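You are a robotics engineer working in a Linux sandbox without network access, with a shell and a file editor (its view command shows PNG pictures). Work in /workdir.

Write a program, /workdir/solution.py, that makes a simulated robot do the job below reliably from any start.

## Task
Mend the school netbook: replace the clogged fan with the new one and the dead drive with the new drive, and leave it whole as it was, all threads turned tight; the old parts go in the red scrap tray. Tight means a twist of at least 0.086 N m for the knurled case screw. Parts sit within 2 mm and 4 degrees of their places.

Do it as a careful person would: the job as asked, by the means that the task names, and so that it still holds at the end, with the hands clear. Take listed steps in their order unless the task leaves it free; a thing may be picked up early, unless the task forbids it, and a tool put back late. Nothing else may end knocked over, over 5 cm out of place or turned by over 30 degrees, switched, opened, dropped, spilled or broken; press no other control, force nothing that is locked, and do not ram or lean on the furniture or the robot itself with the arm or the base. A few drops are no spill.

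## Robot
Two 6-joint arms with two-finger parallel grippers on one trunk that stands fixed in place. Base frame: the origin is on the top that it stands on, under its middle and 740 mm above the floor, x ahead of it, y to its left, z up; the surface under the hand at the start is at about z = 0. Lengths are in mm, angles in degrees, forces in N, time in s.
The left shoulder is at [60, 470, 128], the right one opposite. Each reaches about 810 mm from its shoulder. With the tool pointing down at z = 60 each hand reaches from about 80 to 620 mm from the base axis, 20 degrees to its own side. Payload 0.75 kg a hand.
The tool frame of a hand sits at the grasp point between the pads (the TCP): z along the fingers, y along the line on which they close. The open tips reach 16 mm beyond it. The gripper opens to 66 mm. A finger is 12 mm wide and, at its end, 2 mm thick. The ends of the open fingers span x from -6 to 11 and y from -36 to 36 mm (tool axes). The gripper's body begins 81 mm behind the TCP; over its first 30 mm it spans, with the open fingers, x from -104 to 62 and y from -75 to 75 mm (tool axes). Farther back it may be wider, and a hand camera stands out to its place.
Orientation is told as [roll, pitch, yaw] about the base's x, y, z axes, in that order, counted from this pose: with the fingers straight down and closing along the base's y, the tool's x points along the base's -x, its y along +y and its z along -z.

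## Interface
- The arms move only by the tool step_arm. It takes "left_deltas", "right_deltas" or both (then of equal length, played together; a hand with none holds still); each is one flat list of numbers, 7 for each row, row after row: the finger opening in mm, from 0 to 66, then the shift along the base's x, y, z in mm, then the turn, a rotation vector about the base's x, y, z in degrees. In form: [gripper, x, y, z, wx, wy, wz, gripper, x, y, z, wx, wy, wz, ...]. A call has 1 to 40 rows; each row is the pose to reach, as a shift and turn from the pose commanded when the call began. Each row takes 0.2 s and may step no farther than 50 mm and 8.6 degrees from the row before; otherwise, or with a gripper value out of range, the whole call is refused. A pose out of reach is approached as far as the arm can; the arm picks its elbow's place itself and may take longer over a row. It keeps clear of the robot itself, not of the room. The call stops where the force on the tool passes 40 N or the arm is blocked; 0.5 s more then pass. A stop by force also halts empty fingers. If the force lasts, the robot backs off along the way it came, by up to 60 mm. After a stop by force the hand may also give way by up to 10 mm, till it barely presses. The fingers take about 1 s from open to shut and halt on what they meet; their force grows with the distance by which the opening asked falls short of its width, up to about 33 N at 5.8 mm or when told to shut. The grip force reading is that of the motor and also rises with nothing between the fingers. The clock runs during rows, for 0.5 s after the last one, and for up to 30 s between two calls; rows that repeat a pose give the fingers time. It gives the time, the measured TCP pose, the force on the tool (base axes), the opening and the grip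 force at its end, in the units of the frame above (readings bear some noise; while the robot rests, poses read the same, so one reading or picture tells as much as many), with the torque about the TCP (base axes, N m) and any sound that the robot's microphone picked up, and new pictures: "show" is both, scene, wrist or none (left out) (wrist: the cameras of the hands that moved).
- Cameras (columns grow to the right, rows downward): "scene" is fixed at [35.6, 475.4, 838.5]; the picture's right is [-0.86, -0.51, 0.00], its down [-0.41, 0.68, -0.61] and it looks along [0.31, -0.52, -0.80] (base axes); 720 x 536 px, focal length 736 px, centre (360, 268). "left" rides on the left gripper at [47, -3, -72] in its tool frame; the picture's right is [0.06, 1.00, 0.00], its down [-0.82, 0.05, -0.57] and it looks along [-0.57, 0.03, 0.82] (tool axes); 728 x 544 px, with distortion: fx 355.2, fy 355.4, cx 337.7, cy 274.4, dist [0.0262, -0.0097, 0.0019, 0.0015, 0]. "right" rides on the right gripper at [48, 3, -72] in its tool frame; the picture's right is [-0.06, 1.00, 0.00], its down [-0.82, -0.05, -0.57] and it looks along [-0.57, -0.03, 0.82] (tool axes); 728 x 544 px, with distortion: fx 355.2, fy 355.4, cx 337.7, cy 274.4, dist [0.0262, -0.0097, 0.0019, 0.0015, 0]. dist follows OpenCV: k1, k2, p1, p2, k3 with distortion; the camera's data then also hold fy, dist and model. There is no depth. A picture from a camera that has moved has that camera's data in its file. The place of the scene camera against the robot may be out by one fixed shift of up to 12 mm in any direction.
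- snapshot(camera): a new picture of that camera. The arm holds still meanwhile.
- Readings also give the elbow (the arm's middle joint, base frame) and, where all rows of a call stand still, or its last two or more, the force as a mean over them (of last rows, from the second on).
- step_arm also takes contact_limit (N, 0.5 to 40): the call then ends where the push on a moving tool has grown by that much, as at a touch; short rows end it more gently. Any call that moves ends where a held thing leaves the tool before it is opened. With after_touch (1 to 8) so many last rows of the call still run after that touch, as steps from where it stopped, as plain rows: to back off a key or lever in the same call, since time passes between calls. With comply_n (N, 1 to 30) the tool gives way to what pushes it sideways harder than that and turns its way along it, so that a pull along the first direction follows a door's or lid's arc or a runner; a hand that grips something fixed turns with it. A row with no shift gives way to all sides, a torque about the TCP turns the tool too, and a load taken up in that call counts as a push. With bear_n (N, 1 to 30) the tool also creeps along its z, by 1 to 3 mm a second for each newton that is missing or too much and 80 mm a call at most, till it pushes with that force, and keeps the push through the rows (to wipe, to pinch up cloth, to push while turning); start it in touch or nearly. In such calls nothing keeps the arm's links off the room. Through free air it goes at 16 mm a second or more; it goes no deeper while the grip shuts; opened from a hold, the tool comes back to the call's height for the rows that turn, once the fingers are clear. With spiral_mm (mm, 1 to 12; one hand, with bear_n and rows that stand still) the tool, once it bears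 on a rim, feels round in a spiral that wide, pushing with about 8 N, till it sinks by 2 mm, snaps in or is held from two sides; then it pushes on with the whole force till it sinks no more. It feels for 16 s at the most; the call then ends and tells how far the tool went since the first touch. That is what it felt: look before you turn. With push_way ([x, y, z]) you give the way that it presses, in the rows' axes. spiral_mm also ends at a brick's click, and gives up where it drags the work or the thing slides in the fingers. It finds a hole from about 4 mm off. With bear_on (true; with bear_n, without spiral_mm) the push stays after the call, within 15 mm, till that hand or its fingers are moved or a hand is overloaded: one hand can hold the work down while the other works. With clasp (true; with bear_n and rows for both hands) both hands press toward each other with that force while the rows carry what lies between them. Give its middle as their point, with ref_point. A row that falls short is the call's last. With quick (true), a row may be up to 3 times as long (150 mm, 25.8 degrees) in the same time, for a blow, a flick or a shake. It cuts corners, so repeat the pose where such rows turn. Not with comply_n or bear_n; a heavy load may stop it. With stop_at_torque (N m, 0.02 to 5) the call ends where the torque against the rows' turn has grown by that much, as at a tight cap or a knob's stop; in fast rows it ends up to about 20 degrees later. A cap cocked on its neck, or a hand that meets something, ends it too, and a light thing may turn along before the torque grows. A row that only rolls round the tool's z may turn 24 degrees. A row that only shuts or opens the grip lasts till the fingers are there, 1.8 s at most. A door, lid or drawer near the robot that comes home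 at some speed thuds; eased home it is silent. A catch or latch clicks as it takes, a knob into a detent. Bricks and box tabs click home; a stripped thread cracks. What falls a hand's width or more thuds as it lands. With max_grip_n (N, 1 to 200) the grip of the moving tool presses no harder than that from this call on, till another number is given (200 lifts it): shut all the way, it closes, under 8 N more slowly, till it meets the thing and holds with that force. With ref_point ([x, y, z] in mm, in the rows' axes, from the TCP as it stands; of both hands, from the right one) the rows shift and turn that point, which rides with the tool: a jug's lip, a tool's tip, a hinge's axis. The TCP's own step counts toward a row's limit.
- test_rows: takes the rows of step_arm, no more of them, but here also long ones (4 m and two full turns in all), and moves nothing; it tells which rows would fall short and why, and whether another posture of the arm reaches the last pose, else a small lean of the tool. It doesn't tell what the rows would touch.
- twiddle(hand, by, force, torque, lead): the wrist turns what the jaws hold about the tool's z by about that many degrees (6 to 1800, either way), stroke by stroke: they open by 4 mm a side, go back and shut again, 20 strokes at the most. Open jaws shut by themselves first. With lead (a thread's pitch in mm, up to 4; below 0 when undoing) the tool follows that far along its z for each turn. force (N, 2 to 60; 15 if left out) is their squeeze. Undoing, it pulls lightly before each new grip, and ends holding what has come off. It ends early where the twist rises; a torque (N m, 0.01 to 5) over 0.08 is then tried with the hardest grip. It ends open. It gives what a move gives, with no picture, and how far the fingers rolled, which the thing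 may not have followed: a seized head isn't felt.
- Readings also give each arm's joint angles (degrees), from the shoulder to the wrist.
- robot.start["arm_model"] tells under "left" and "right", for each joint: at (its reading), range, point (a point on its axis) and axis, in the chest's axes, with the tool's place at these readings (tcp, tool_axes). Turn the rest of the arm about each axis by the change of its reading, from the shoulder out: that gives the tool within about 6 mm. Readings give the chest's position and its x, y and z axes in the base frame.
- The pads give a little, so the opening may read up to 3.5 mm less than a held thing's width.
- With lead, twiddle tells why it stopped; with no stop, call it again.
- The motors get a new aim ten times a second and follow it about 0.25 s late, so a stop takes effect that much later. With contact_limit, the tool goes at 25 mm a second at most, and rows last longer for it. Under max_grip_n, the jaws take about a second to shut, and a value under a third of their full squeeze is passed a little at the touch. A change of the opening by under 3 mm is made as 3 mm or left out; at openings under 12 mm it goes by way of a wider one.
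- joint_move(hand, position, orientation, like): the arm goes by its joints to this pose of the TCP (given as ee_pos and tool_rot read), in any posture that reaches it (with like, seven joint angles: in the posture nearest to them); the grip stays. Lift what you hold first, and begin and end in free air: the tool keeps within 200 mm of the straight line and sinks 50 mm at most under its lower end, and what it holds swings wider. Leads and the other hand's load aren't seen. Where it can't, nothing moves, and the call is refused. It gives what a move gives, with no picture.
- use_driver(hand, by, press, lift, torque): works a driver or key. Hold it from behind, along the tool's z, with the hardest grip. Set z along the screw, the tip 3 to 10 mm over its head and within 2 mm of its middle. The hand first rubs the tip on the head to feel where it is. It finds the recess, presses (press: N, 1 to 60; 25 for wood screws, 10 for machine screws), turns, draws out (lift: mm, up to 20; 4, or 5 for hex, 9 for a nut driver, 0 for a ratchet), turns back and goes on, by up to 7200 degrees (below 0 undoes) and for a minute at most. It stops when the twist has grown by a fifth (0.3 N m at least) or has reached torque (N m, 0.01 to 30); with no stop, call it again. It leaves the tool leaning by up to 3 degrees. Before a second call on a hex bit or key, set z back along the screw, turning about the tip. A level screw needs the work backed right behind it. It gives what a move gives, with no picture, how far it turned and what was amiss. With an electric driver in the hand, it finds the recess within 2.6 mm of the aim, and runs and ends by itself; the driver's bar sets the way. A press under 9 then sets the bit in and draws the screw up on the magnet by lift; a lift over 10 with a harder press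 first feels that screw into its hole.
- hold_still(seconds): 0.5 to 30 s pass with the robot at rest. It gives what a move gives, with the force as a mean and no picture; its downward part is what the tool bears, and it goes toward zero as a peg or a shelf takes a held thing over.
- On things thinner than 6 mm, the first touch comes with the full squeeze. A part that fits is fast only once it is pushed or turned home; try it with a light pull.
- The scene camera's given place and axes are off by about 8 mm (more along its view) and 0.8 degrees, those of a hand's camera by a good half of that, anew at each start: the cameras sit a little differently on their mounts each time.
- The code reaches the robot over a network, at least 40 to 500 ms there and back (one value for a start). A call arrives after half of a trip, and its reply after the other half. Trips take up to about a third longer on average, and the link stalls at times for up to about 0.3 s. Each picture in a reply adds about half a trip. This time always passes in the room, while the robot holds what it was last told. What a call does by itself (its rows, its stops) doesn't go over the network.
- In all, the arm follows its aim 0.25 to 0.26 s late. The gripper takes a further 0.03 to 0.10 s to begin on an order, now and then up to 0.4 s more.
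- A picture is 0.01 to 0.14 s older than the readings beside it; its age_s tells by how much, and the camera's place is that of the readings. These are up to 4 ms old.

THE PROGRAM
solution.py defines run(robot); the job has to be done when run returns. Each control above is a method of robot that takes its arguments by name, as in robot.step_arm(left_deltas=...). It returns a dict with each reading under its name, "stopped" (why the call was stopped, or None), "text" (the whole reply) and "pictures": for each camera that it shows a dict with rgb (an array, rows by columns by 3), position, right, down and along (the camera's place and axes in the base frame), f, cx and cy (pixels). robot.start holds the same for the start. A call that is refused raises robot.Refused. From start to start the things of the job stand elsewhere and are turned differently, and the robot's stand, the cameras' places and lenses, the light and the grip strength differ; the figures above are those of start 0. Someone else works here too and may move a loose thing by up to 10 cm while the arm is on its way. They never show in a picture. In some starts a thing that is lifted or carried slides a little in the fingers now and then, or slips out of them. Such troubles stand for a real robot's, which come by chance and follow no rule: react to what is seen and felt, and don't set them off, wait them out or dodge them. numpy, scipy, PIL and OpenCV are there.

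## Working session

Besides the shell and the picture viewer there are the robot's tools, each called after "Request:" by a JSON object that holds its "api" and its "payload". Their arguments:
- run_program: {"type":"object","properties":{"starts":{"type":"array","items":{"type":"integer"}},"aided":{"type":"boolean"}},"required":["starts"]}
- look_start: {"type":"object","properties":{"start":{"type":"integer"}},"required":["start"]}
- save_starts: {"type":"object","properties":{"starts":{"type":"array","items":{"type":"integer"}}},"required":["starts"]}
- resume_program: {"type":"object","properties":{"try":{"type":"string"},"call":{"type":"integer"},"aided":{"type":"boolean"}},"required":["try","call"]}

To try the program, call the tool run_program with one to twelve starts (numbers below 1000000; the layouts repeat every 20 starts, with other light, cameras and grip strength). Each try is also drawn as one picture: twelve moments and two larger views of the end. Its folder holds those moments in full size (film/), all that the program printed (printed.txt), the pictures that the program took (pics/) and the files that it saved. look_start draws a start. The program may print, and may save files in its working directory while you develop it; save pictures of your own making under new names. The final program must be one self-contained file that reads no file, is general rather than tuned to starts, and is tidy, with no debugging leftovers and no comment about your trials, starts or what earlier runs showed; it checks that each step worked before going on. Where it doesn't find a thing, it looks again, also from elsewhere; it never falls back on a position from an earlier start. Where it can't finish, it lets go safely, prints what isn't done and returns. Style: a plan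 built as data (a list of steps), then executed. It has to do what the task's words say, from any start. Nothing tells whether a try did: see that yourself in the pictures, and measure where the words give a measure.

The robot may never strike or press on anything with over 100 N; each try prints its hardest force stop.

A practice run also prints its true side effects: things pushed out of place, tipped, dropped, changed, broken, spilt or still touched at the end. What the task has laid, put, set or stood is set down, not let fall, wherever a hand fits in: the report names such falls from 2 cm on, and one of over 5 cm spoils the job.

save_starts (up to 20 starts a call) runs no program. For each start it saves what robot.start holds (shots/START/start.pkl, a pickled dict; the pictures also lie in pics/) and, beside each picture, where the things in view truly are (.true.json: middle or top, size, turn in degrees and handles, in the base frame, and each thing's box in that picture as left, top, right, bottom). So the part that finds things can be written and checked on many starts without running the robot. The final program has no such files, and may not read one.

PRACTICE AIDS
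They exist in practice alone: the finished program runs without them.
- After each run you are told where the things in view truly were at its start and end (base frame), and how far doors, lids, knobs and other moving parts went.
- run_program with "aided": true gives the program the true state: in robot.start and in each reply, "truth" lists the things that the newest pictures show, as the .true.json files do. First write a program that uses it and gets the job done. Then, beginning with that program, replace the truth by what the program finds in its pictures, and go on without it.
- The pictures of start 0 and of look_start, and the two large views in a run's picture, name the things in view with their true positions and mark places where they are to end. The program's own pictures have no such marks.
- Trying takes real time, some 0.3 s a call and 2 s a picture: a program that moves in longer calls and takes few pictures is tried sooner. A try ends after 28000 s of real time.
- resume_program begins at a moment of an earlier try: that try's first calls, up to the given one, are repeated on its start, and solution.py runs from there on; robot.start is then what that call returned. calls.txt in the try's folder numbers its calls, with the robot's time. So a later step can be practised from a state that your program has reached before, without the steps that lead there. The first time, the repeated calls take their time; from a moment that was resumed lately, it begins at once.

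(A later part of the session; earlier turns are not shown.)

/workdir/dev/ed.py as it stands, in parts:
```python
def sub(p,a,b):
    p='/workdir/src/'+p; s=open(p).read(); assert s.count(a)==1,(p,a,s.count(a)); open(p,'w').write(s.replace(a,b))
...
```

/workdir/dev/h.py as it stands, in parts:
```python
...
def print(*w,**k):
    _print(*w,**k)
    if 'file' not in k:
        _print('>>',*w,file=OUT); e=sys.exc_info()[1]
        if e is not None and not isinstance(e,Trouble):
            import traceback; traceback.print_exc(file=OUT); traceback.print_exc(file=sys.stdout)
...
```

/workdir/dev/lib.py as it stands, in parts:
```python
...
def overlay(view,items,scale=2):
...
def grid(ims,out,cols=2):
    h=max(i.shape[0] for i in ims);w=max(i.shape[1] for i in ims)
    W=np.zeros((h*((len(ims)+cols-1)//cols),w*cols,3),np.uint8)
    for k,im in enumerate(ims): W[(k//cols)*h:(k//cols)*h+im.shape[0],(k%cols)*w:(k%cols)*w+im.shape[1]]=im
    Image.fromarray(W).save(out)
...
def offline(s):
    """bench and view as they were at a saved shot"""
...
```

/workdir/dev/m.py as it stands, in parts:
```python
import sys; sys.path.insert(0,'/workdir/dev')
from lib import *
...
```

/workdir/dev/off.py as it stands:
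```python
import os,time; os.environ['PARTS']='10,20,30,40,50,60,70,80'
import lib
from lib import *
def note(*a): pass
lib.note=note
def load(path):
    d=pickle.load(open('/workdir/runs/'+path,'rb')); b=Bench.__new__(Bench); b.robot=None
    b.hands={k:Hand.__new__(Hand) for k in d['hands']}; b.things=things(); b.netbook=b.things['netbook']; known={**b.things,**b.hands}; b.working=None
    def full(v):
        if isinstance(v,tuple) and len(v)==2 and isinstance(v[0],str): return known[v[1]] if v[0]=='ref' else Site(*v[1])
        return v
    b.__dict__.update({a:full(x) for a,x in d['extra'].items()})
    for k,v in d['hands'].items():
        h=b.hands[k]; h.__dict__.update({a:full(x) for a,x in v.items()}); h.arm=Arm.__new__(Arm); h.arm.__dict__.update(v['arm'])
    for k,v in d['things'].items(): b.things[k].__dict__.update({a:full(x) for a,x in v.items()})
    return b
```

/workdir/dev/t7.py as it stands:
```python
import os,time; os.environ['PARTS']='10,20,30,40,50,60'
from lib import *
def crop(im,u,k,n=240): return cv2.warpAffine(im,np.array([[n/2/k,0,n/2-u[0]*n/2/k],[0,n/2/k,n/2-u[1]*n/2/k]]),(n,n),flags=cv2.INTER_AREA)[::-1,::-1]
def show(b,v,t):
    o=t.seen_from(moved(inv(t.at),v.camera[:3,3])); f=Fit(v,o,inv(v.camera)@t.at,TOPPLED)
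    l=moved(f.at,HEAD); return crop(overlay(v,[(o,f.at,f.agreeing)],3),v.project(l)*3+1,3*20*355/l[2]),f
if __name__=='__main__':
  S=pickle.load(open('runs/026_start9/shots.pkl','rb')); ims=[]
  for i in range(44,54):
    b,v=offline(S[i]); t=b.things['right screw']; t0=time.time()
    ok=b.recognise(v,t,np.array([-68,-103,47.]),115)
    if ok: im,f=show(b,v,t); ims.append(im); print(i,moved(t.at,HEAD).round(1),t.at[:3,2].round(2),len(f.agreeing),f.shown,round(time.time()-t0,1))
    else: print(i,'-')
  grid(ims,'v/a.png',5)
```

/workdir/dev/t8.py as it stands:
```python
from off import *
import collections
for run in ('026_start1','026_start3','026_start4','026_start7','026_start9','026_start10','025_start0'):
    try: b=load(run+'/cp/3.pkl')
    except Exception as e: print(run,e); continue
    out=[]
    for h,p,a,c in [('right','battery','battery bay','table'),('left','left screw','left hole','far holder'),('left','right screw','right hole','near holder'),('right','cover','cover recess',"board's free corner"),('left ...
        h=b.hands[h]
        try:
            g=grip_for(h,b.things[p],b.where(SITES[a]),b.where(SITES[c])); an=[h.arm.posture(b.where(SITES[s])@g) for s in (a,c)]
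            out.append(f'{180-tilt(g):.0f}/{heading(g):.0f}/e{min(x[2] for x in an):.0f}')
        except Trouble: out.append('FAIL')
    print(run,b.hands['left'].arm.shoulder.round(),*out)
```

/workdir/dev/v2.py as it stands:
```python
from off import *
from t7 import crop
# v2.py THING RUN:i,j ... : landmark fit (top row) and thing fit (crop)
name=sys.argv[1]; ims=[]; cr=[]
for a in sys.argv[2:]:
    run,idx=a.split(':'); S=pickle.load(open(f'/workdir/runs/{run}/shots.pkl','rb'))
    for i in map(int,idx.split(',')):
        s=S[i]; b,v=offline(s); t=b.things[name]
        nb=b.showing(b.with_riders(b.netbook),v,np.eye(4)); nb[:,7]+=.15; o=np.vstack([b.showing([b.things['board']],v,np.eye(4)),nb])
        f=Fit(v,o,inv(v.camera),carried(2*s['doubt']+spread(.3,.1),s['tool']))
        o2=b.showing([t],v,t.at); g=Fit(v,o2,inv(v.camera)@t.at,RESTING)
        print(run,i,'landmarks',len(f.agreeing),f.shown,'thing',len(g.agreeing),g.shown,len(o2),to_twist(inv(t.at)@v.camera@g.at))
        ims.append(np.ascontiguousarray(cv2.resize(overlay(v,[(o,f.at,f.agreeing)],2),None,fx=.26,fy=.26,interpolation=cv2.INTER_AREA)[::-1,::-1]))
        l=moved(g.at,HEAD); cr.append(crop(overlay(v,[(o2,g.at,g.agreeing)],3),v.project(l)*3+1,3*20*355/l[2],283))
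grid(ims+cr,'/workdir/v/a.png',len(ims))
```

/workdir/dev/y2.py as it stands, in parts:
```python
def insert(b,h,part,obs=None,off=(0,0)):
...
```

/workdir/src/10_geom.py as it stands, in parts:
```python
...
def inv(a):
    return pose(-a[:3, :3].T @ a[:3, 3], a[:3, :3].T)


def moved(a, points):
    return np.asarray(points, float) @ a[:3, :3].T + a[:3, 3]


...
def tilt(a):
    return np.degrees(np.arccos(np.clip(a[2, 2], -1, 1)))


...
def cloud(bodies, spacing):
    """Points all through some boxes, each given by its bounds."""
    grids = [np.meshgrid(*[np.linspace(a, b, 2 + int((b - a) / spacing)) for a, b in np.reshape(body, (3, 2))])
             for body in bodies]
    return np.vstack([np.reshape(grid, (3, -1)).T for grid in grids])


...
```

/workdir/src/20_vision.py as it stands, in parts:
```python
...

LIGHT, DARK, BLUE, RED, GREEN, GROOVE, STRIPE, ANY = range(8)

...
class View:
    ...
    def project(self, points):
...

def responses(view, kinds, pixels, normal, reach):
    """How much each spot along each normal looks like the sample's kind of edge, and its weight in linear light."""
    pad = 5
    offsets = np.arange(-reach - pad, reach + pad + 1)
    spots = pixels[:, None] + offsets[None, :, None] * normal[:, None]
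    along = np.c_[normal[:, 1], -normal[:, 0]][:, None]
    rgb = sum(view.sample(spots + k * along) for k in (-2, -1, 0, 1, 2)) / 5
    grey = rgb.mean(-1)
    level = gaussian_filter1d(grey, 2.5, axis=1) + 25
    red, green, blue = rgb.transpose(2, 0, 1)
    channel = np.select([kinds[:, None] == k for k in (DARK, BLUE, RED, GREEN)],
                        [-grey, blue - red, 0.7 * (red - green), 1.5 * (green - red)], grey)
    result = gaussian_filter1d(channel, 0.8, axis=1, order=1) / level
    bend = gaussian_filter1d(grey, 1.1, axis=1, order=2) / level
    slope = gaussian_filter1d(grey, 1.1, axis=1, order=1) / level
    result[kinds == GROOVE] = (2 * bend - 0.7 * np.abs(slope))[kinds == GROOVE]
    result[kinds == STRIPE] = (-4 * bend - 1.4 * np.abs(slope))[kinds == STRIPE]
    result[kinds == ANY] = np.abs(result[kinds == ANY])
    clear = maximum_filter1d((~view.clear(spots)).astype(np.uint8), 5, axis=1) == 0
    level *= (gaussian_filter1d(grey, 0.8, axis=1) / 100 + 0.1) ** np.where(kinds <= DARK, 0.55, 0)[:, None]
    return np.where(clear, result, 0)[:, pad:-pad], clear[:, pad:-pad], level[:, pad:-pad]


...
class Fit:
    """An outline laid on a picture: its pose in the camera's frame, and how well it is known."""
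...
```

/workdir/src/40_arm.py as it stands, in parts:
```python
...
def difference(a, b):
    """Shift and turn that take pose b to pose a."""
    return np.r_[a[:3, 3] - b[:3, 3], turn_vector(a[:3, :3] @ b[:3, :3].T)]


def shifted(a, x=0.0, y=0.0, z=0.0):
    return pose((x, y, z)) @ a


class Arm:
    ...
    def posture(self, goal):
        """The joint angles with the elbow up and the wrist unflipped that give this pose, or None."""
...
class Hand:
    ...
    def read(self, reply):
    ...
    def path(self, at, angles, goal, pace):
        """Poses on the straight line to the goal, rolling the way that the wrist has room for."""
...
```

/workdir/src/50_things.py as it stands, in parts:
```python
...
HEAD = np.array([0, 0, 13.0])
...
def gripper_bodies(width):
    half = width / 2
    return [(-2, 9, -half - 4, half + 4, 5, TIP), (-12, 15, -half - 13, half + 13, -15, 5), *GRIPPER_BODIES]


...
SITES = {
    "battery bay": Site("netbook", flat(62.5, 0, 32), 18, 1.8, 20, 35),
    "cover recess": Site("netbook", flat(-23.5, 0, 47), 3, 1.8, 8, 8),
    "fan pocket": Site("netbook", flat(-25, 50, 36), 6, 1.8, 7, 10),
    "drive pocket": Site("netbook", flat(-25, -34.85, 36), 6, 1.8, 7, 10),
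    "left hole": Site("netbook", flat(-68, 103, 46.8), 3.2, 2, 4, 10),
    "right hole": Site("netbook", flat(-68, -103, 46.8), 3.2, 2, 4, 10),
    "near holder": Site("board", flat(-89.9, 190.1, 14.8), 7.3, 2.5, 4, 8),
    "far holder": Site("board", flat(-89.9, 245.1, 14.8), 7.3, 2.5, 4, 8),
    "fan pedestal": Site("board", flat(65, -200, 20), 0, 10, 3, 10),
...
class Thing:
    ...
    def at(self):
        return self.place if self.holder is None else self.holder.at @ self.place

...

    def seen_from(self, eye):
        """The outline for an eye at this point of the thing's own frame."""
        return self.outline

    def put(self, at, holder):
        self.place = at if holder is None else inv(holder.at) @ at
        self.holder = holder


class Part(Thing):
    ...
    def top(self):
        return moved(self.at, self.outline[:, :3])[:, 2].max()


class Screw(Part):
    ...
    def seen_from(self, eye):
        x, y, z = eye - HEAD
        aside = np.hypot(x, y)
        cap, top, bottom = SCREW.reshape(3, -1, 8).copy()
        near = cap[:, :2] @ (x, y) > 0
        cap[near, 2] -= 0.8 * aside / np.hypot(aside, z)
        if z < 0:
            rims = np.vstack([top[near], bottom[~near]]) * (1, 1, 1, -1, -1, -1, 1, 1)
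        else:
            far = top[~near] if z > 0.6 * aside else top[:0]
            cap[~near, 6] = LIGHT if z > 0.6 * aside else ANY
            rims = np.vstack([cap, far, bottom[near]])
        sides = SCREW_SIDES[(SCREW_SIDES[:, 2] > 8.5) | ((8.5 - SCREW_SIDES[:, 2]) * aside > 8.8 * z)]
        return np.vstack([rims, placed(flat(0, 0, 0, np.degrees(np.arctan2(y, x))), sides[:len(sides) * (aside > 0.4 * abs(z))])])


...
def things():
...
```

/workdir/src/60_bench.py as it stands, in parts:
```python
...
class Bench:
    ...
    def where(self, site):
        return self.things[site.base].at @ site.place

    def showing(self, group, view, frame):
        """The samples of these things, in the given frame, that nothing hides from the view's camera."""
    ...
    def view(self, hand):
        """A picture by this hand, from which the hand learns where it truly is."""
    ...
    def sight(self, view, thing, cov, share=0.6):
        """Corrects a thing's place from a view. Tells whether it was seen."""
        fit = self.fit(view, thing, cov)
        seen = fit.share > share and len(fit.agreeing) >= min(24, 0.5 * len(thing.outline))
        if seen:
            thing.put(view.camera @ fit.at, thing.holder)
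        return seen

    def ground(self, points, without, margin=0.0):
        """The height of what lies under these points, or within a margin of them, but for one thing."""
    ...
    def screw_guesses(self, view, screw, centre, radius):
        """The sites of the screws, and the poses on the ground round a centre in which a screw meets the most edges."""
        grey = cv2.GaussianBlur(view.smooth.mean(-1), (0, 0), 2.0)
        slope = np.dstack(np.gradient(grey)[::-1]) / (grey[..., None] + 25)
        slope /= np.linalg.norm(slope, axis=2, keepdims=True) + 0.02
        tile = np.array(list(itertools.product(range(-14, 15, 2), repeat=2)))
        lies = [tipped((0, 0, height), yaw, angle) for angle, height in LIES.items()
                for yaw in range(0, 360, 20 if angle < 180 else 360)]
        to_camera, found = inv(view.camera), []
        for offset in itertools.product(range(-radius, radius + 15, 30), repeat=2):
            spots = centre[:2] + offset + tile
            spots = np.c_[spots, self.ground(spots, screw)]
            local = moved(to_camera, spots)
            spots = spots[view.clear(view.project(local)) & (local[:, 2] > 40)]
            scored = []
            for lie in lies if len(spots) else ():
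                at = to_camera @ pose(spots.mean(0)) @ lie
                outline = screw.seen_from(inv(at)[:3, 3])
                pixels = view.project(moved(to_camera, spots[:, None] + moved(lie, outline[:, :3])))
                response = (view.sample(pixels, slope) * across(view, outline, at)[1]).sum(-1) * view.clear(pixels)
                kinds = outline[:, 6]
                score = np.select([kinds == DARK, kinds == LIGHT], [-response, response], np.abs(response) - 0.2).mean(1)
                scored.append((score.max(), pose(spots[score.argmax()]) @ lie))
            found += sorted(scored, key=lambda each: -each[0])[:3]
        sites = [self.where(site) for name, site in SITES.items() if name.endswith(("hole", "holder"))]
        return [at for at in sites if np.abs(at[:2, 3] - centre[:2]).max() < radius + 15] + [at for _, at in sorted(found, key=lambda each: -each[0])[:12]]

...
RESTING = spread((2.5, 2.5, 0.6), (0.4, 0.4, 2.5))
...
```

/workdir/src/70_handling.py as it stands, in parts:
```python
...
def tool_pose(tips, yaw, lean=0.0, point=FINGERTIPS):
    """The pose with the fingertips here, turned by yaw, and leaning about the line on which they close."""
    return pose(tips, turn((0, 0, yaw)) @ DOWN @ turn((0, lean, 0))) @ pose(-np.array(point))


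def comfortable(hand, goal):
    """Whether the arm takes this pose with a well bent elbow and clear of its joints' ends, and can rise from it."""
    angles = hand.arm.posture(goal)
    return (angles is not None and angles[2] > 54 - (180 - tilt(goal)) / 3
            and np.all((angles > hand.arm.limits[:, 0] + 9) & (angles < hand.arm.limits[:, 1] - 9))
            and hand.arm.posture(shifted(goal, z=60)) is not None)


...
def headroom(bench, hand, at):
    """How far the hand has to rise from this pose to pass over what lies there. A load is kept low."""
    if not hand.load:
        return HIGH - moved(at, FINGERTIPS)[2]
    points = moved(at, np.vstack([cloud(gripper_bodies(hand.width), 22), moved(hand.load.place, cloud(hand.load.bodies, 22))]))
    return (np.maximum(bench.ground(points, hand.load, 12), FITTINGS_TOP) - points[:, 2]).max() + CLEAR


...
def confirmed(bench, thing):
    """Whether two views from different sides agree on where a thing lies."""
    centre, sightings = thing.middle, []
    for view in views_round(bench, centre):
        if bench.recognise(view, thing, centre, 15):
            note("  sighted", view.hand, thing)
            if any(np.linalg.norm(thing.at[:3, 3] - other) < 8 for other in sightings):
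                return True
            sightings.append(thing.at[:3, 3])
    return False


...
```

View /workdir/v/a.png

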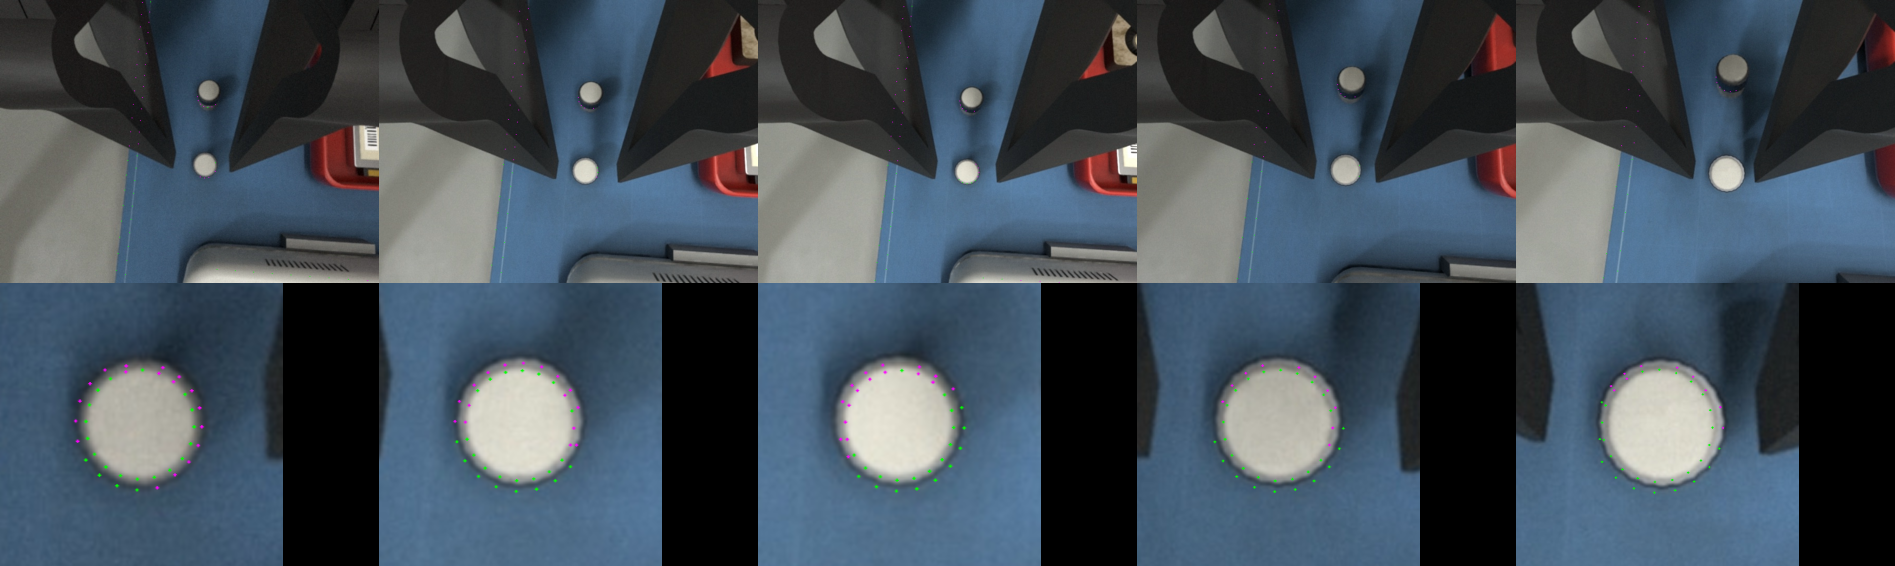

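```bash
cd /workdir; cat > /tmp/e.py <<'E'
import sys; sys.path.insert(0,'/workdir/dev')
from ed import *
sub('50_things.py',"near = cap[:, :2] @ (x, y) > 0\n","near = top[:, :2] @ (x, y) > 8.8 ** 2\n")
sub('70_handling.py',"angles[2] > 54 - (180 - tilt(goal)) / 3","angles[2] > max(54 - (180 - tilt(goal)) / 1.7, 42)")
sub('70_handling.py',"""    points = moved(at, np.vstack([cloud(gripper_bodies(hand.width), 22), moved(hand.load.place, cloud(hand.load.bodies, 22))]))
""","""    load = moved(hand.load.place, [(0, 0, 0), *cloud(hand.load.bodies, 22)])
    points = moved(at, np.vstack([cloud(gripper_bodies(hand.width), 22), load]))
""")
sub('60_bench.py',"min(24, 0.5 * len(thing.outline))","min(24, 0.3 * len(thing.outline))")
sub('70_handling.py',"""            if any(np.linalg.norm(thing.at[:3, 3] - other) < 8 for other in sightings):
                return True
            sightings.append(thing.at[:3, 3])
""","""            if any(thing.lies_like(other) for other in sightings):
                return True
            sightings.append(thing.at)
""")
sub('50_things.py',"""    def put(self, at, holder):
""","""    def lies_like(self, at):
        off = difference(self.at, at)
        return np.linalg.norm(off[:3]) < 10 and np.linalg.norm(off[3:]) < 12

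    def put(self, at, holder):
""")
sub('50_things.py',"""    def seen_from(self, eye):
        x, y, z""","""    def lies_like(self, at):
        return np.linalg.norm(moved(self.at, HEAD) - moved(at, HEAD)) < 6 and self.at[:3, 2] @ at[:3, 2] > 0.94

    def seen_from(self, eye):
        x, y, z""")
E
python3 /tmp/e.py; python3 dev/t8.py; python3 dev/v2.py "right screw" 029_start14:98 029_start7:87,96,97,98; cat dev/t12.py
```

```text
026_start1 [-242.  465.   79.] 3/90/e52 0/-90/e102 12/-90/e53 0/90/e67 0/-90/e86 3/90/e53 0/-90/e58 0/90/e79
026_start3 [-277.  512.   80.] 3/90/e56 0/-90/e87 24/-90/e46 0/90/e73 0/-90/e66 0/90/e58 12/-90/e50 0/90/e84
026_start4 [-288.  515.   79.] 3/90/e58 0/-90/e85 27/-90/e48 0/90/e75 0/-90/e63 0/90/e59 15/-90/e52 0/90/e85
026_start7 [-280.  518.   81.] 3/90/e56 0/-90/e84 27/-90/e48 0/90/e73 0/-90/e63 0/90/e58 15/-90/e51 0/90/e84
026_start9 [-289.  515.   80.] 0/90/e59 0/-90/e85 27/-90/e48 0/90/e77 0/-90/e63 0/90/e63 15/-90/e52 0/90/e88
026_start10 [-292.  515.   80.] 3/90/e58 0/-90/e84 27/-90/e47 0/90/e74 0/-90/e62 0/90/e59 15/-90/e50 0/90/e85
025_start0 [Errno 2] No such file or directory: '/workdir/runs/025_start0/cp/3.pkl'
029_start14 98 landmarks 29 40 thing 25 40 40 [ 0.07  0.44  0.02 -0.01 -0.    0.  ]
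029_start7 87 landmarks 17 23 thing 26 40 40 [ 0.2   0.04  0.16 -0.    0.    0.  ]
029_start7 96 landmarks 24 34 thing 24 40 40 [ 0.83 -1.54  0.09  0.01  0.    0.  ]
029_start7 97 landmarks 16 21 thing 30 40 40 [-0.19 -0.08  0.05  0.01 -0.    0.  ]
029_start7 98 landmarks 13 19 thing 33 40 40 [ 0.42  0.75  0.06 -0.01  0.01  0.  ]
from off import *
from t7 import crop
import collections
D=[]
for run in ('029_start7','029_start8','029_start12','029_start13','029_start14','029_start16','026_start1','026_start3','026_start10'):
    S=pickle.load(open(f'runs/{run}/shots.pkl','rb'))
    for i,s in enumerate(S):
        for name in ('left screw','right screw'):
            at=s['things'][name]; l=moved(inv(s['cam'])@at,HEAD)
            if not(40<l[2]<190 and np.abs(l[:2]).max()<.45*l[2]) or tilt(at)>5: continue
            if run=='029_start7' and i>95: continue
            e=moved(inv(at),s['cam'][:3,3])-HEAD; D.append((run,i,name,np.degrees(np.arctan2(np.hypot(*e[:2]),e[2])),l[2],s['holders'][name],s))
pickle.dump(D,open('/tmp/screwviews.pkl','wb')); print(len(D))
rng=np.random.default_rng(1); ims=[]
for lo,hi in ((0,10),(10,19),(19,27),(27,45)):
    G=[d for d in D if lo<=d[3]<hi]; print(lo,hi,len(G))
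    for k in rng.permutation(len(G))[:7]:
        run,i,name,a,z,h,s=G[k]; b,v=offline(s); t=b.things[name]; o=b.showing([t],v,t.at); g=Fit(v,o,inv(v.camera)@t.at,RESTING); l=moved(g.at,HEAD)
        im=np.ascontiguousarray(crop(overlay(v,[(o,g.at,g.agreeing)],3),v.project(l)*3+1,3*14*355/l[2],216)); cv2.putText(im,f'{a:.0f} {len(g.agreeing)}/{g.shown}',(3,14),0,.5,(255,255,0)); ims.append(im)
grid(ims,'v/a.png',7)
```

View /workdir/v/a.png

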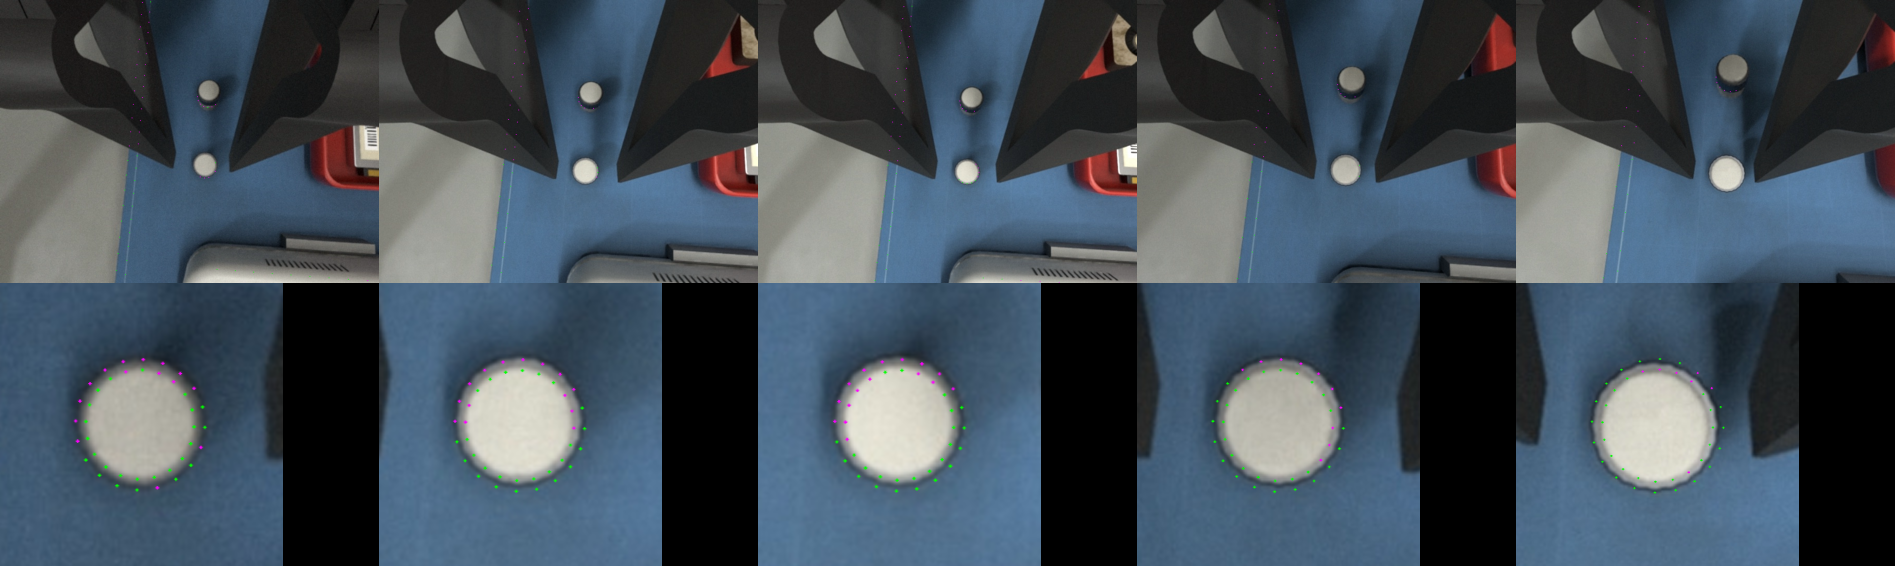

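```bash
cd /workdir; cat > dev/t13.py <<'E'
from off import *
b=load('026_start4/cp/3.pkl'); h=b.hands['left']; p=b.things['right screw']; print(h.arm.limits)
for yaw in (90,80,70,-90):
  for lean in (15,18,21,24,27):
    g=tool_pose((0,0,p.grip_height),yaw,np.sign(yaw)*lean)
    print(yaw,lean,*[(h.arm.posture(b.where(SITES[s])@g),h.arm.posture(shifted(b.where(SITES[s])@g,z=60)) is not None) for s in ('right hole','near holder')])
E
python3 dev/t13.py
```

```text
[[-175.  175.]
 [-104.   70.]
 [   2.  178.]
 [-175.  175.]
 [-105.  126.]
 [-175.  175.]]
90 15 (None, False) (array([ 53.44,   6.96, 121.49,  13.36,  40.87, 132.89]), True)
90 18 (None, False) (array([ 52.3 ,   6.04, 123.6 ,  17.65,  37.97, 128.27]), True)
90 21 (array([ 67.84,  55.66,  32.87,   7.86,  72.8 , 155.65]), False) (array([ 51.12,   5.26, 125.66,  22.72,  35.29, 122.81]), True)
90 24 (array([ 67.45,  51.53,  41.65,   9.59,  65.51, 154.  ]), True) (array([ 49.9 ,   4.63, 127.66,  28.68,  32.91, 116.39]), True)
90 27 (array([ 67.05,  48.51,  48.34,  11.6 ,  59.28, 152.11]), True) (array([ 48.65,   4.16, 129.6 ,  35.62,  30.94, 108.94]), True)
80 15 (None, False) (array([ 52.14,   8.05, 119.95,  15.91,  43.62, 120.15]), True)
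80 18 (None, False) (array([ 50.76,   7.35, 121.75,  20.49,  41.46, 115.2 ]), True)
80 21 (array([ 66.62,  59.81,  24.73,  11.33,  78.63, 144.94]), False) (array([ 49.34,   6.79, 123.5 ,  25.6 ,  39.59, 109.66]), True)
80 24 (array([ 66.06,  54.63,  35.7 ,  13.66,  70.66, 142.58]), False) (array([ 47.89,   6.39, 125.19,  31.24,  38.07, 103.52]), True)
80 27 (array([ 65.49,  51.33,  42.97,  16.28,  64.58, 140.11]), True) (array([ 46.43,   6.15, 126.82,  37.35,  36.95,  96.86]), True)
70 15 (None, False) (array([ 51.12,   9.34, 118.08,  17.48,  46.74, 108.5 ]), True)
70 18 (None, False) (array([ 49.57,   8.9 , 119.52,  22.01,  45.32, 103.62]), True)
70 21 (None, False) (array([ 48.  ,   8.6 , 120.91,  26.82,  44.21,  98.39]), True)
70 24 (array([ 64.86,  60.69,  23.84,  16.8 ,  79.23, 132.98]), False) (array([ 46.42,   8.44, 122.24,  31.87,  43.43,  92.86]), True)
70 27 (array([ 64.16,  56.05,  33.88,  19.74,  72.29, 129.97]), False) (array([ 44.83,   8.44, 123.51,  37.07,  43.01,  87.13]), True)
-90 15 (None, False) (array([ 54.22,   7.57, 120.18,  12.94,  41.42, -45.93]), True)
-90 18 (None, False) (array([ 53.11,   6.57, 122.32,  17.08,  38.51, -50.38]), True)
-90 21 (array([ 68.14,  59.65,  24.57,   7.59,  77.03, -23.45]), False) (array([ 51.95,   5.69, 124.41,  21.96,  35.81, -55.62]), True)
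-90 24 (array([ 67.75,  53.91,  36.52,   9.27,  68.18, -25.19]), False) (array([ 50.76,   4.97, 126.44,  27.71,  33.39, -61.78]), True)
-90 27 (array([ 67.35,  50.3 ,  44.33,  11.2 ,  61.41, -27.04]), True) (array([ 49.53,   4.39, 128.43,  34.4 ,  31.35, -68.96]), True)
```

```bash
cd /workdir; cat > dev/t14.py <<'E'
from off import *
from t7 import crop
D=pickle.load(open('/tmp/screwviews.pkl','rb')); R=[]
for run,i,name,a,z,h,s in D:
    b,v=offline(s); t=b.things[name]; o=b.showing([t],v,t.at)
    if len(o)<15: continue
    g=Fit(v,o,inv(v.camera)@t.at,RESTING)
    if g.shown<15: continue
    d=(v.camera@g.at-t.at)[:3,3]
    R.append((a,t.at[1,3]>150,h in('left','right'),g.share,len(g.agreeing),*d))
R=np.array(R,float)
for lo,hi in ((0,10),(10,19),(19,27),(27,45)):
  for blue in (0,1):
    for held in (0,1):
      G=R[(R[:,0]>=lo)&(R[:,0]<hi)&(R[:,1]==blue)&(R[:,2]==held)]
      if len(G): print(lo,hi,'blue' if blue else 'white','held' if held else 'free',len(G),'share',np.percentile(G[:,3],[0,10,50]),'n',np.percentile(G[:,4],[0,50]),'mean',G[:,5:].mean(0),'sd',G[:,5:].std(0))
E
python3 dev/t14.py
cat > /tmp/e.py <<'E'
import sys; sys.path.insert(0,'/workdir/dev')
from ed import *
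sub('20_vision.py' if 'LIGHT, DARK, BLUE' in open('/workdir/src/20_vision.py').read() else '10_geom.py',"LIGHT, DARK, BLUE, RED, GREEN, GROOVE, STRIPE, ANY = range(8)","LIGHT, DARK, KNURL, BLUE, RED, GROOVE, STRIPE, ANY = range(8)")
sub('20_vision.py',"""(DARK, BLUE, RED, GREEN)],
                        [-grey, blue - red, 0.7 * (red - green), 1.5 * (green - red)], grey)""","""(DARK, KNURL, BLUE, RED)],
                        [-grey, -paled(rgb), blue - red, 0.7 * (red - green)], grey)""")
sub('20_vision.py',"def responses(",'''def paled(rgb):
    """Brightness in which the blue board counts as a light ground."""
    return rgb.mean(-1) + 1.2 * np.maximum(rgb[..., 2] - rgb[..., 0], 0)


def responses(''')
s=open('/workdir/src/50_things.py').read()
i=s.index('SCREW = '); j=s.index('HEAD = ')
s=s[:i]+s[i:j].replace('DARK','KNURL')+s[j:]
open('/workdir/src/50_things.py','w').write(s)
sub('60_bench.py',"cv2.GaussianBlur(view.smooth.mean(-1), (0, 0), 2.0)","cv2.GaussianBlur(paled(view.smooth), (0, 0), 2.0)")
sub('60_bench.py',"[kinds == DARK, kinds == LIGHT]","[kinds == KNURL, kinds == LIGHT]")
E
python3 /tmp/e.py; grep -n GREEN src/*; echo; python3 dev/t14.py
```

```text
0 10 white free 38 share [0.9  0.97 1.  ] n [36. 40.] mean [-0.02  0.01 -0.  ] sd [0.15 0.13 0.05]
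0 10 white held 17 share [0.71 0.73 0.96] n [17. 23.] mean [-0.05 -0.   -0.01] sd [0.08 0.33 0.05]
0 10 blue free 27 share [0.55 0.62 0.78] n [22. 31.] mean [0.08 0.03 0.01] sd [0.35 0.44 0.08]
0 10 blue held 11 share [0.72 0.76 0.88] n [18. 22.] mean [-0.1  -0.12 -0.09] sd [0.14 0.14 0.03]
10 19 white free 11 share [0.97 1.   1.  ] n [39. 40.] mean [-0.01 -0.11 -0.06] sd [0.18 0.26 0.08]
10 19 white held 3 share [0.96 0.96 0.96] n [24. 24.] mean [-0.04 -0.11 -0.15] sd [0.08 0.05 0.06]
10 19 blue free 53 share [0.6  0.65 0.72] n [24. 29.] mean [-0.04  0.01  0.02] sd [0.29 0.33 0.05]
10 19 blue held 2 share [0.88 0.89 0.92] n [23.  23.5] mean [-0.04 -0.03  0.06] sd [0.08 0.04 0.06]
19 27 white free 140 share [0.84 0.92 1.  ] n [38. 49.] mean [ 0.01 -0.08  0.12] sd [0.25 0.26 0.12]
19 27 white held 11 share [0.77 0.77 0.85] n [20. 22.] mean [ 0.01  0.01 -0.13] sd [0.07 0.28 0.04]
19 27 blue free 74 share [0.65 0.86 0.96] n [25. 44.] mean [-0.06  0.26  0.07] sd [0.27 0.46 0.08]
19 27 blue held 7 share [0.81 0.83 0.96] n [22. 24.] mean [-0.01  0.02  0.05] sd [0.06 0.14 0.15]
27 45 white free 267 share [0.7 0.8 0.9] n [35. 45.] mean [ 0.09 -0.09  0.14] sd [0.22 0.31 0.1 ]
27 45 white held 19 share [0.74 0.77 0.89] n [20. 24.] mean [-0.03  0.09 -0.06] sd [0.04 0.21 0.07]
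27 45 blue free 28 share [0.8  0.81 0.88] n [19. 44.] mean [0.05 0.08 0.12] sd [0.11 0.49 0.08]
27 45 blue held 13 share [0.81 0.82 0.88] n [21. 23.] mean [-0.   -0.06 -0.01] sd [0.1  0.34 0.13]

0 10 white free 38 share [0.9  0.97 1.  ] n [36. 40.] mean [-0.02  0.02 -0.01] sd [0.15 0.13 0.05]
0 10 white held 17 share [0.71 0.73 0.96] n [17. 23.] mean [-0.05  0.   -0.03] sd [0.08 0.33 0.06]
0 10 blue free 27 share [0.57 0.7  0.82] n [23. 33.] mean [0.11 0.08 0.01] sd [0.33 0.45 0.07]
0 10 blue held 11 share [0.72 0.78 0.92] n [18. 23.] mean [-0.06 -0.08 -0.08] sd [0.14 0.15 0.04]
10 19 white free 11 share [0.95 0.95 1.  ] n [38. 40.] mean [-0.01 -0.1  -0.09] sd [0.18 0.26 0.08]
10 19 white held 3 share [0.92 0.92 0.92] n [23. 23.] mean [-0.04 -0.1  -0.19] sd [0.07 0.05 0.06]
10 19 blue free 53 share [0.72 0.8  0.9 ] n [29. 36.] mean [-0.02  0.01  0.02] sd [0.29 0.32 0.05]
10 19 blue held 2 share [0.92 0.93 0.94] n [24. 24.] mean [-0.05 -0.02  0.02] sd [0.1  0.04 0.05]
19 27 white free 140 share [0.82 0.92 1.  ] n [38. 49.] mean [ 0.   -0.07  0.07] sd [0.25 0.25 0.12]
19 27 white held 11 share [0.77 0.77 0.85] n [20. 22.] mean [ 0.    0.02 -0.17] sd [0.07 0.28 0.03]
19 27 blue free 74 share [0.82 0.94 1.  ] n [25. 49.] mean [-0.05  0.28  0.05] sd [0.26 0.46 0.07]
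19 27 blue held 7 share [0.85 0.85 0.92] n [22. 24.] mean [-0.01  0.03  0.01] sd [0.07 0.15 0.15]
27 45 white free 267 share [0.7 0.8 0.9] n [35. 45.] mean [ 0.08 -0.08  0.09] sd [0.21 0.3  0.11]
27 45 white held 19 share [0.74 0.77 0.88] n [20. 23.] mean [-0.04  0.12 -0.11] sd [0.03 0.21 0.07]
27 45 blue free 28 share [0.88 0.9  0.98] n [21. 49.] mean [0.06 0.11 0.11] sd [0.11 0.47 0.08]
27 45 blue held 13 share [0.81 0.85 0.92] n [21. 24.] mean [-0.01 -0.06 -0.06] sd [0.1  0.34 0.13]
```

```bash
cd /workdir; cat > dev/t15.py <<'E'
from off import *
from t7 import crop
# empty holders / holes taken for screws?
R=[];ims=[]
for run in ('029_start8','029_start12','029_start13','029_start16','026_start1','026_start3','026_start10'):
    S=pickle.load(open(f'runs/{run}/shots.pkl','rb'))
    for i,s in enumerate(S):
        for site in ('near holder','far holder','left hole','right hole'):
            at=s['things'][SITES[site].base]@SITES[site].place; l=moved(inv(s['cam'])@at,HEAD)
            if not(40<l[2]<220 and np.abs(l[:2]).max()<.6*l[2]): continue
            if any(np.linalg.norm((s['things'][n]-at)[:2,3])<25 for n in ('left screw','right screw')): continue
            b,v=offline(s); t=b.things['right screw']; t.put(at,None); o=b.showing([t],v,t.at)
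            if len(o)<20: continue
            g=Fit(v,o,inv(v.camera)@t.at,RESTING)
            if g.shown<20: continue
            e=moved(inv(at),s['cam'][:3,3])-HEAD; a=np.degrees(np.arctan2(np.hypot(*e[:2]),e[2]))
            R.append((g.share,len(g.agreeing),a,site))
            l=moved(g.at,HEAD); im=np.ascontiguousarray(crop(overlay(v,[(o,g.at,g.agreeing)],3),v.project(l)*3+1,3*16*355/l[2],180)); cv2.putText(im,f'{a:.0f} {len(g.agreeing)}/{g.shown}',(3,14),0,.5,(255,255,0)); ims.append(im)
k=np.argsort([-r[0] for r in R])[:16]; print(len(R),[(round(R[i][0],2),R[i][1],round(R[i][2]),R[i][3]) for i in k])
grid([ims[i] for i in k],'v/a.png',8)
E
python3 dev/t15.py
```

```text
340 [(0.72, 36, 45, 'near holder'), (0.72, 36, 48, 'near holder'), (0.71, 20, 45, 'near holder'), (0.68, 34, 46, 'near holder'), (0.66, 33, 46, 'near holder'), (0.64, 32, 45, 'near holder'), (0.64, 32, 45, 'near holder'), (0.64, 32, 45, 'near holder'), (0.64, 32, 46, 'near holder'), (0.64, 32, 45, 'near holder'), (0.64, 16, 45, 'near holder'), (0.64, 21, 46, 'near holder'), (0.62, 25, 22, 'near holder'), (0.62, 31, 41, 'near holder'), (0.62, 31, 45, 'near holder'), (0.62, 31, 42, 'near holder')]
```

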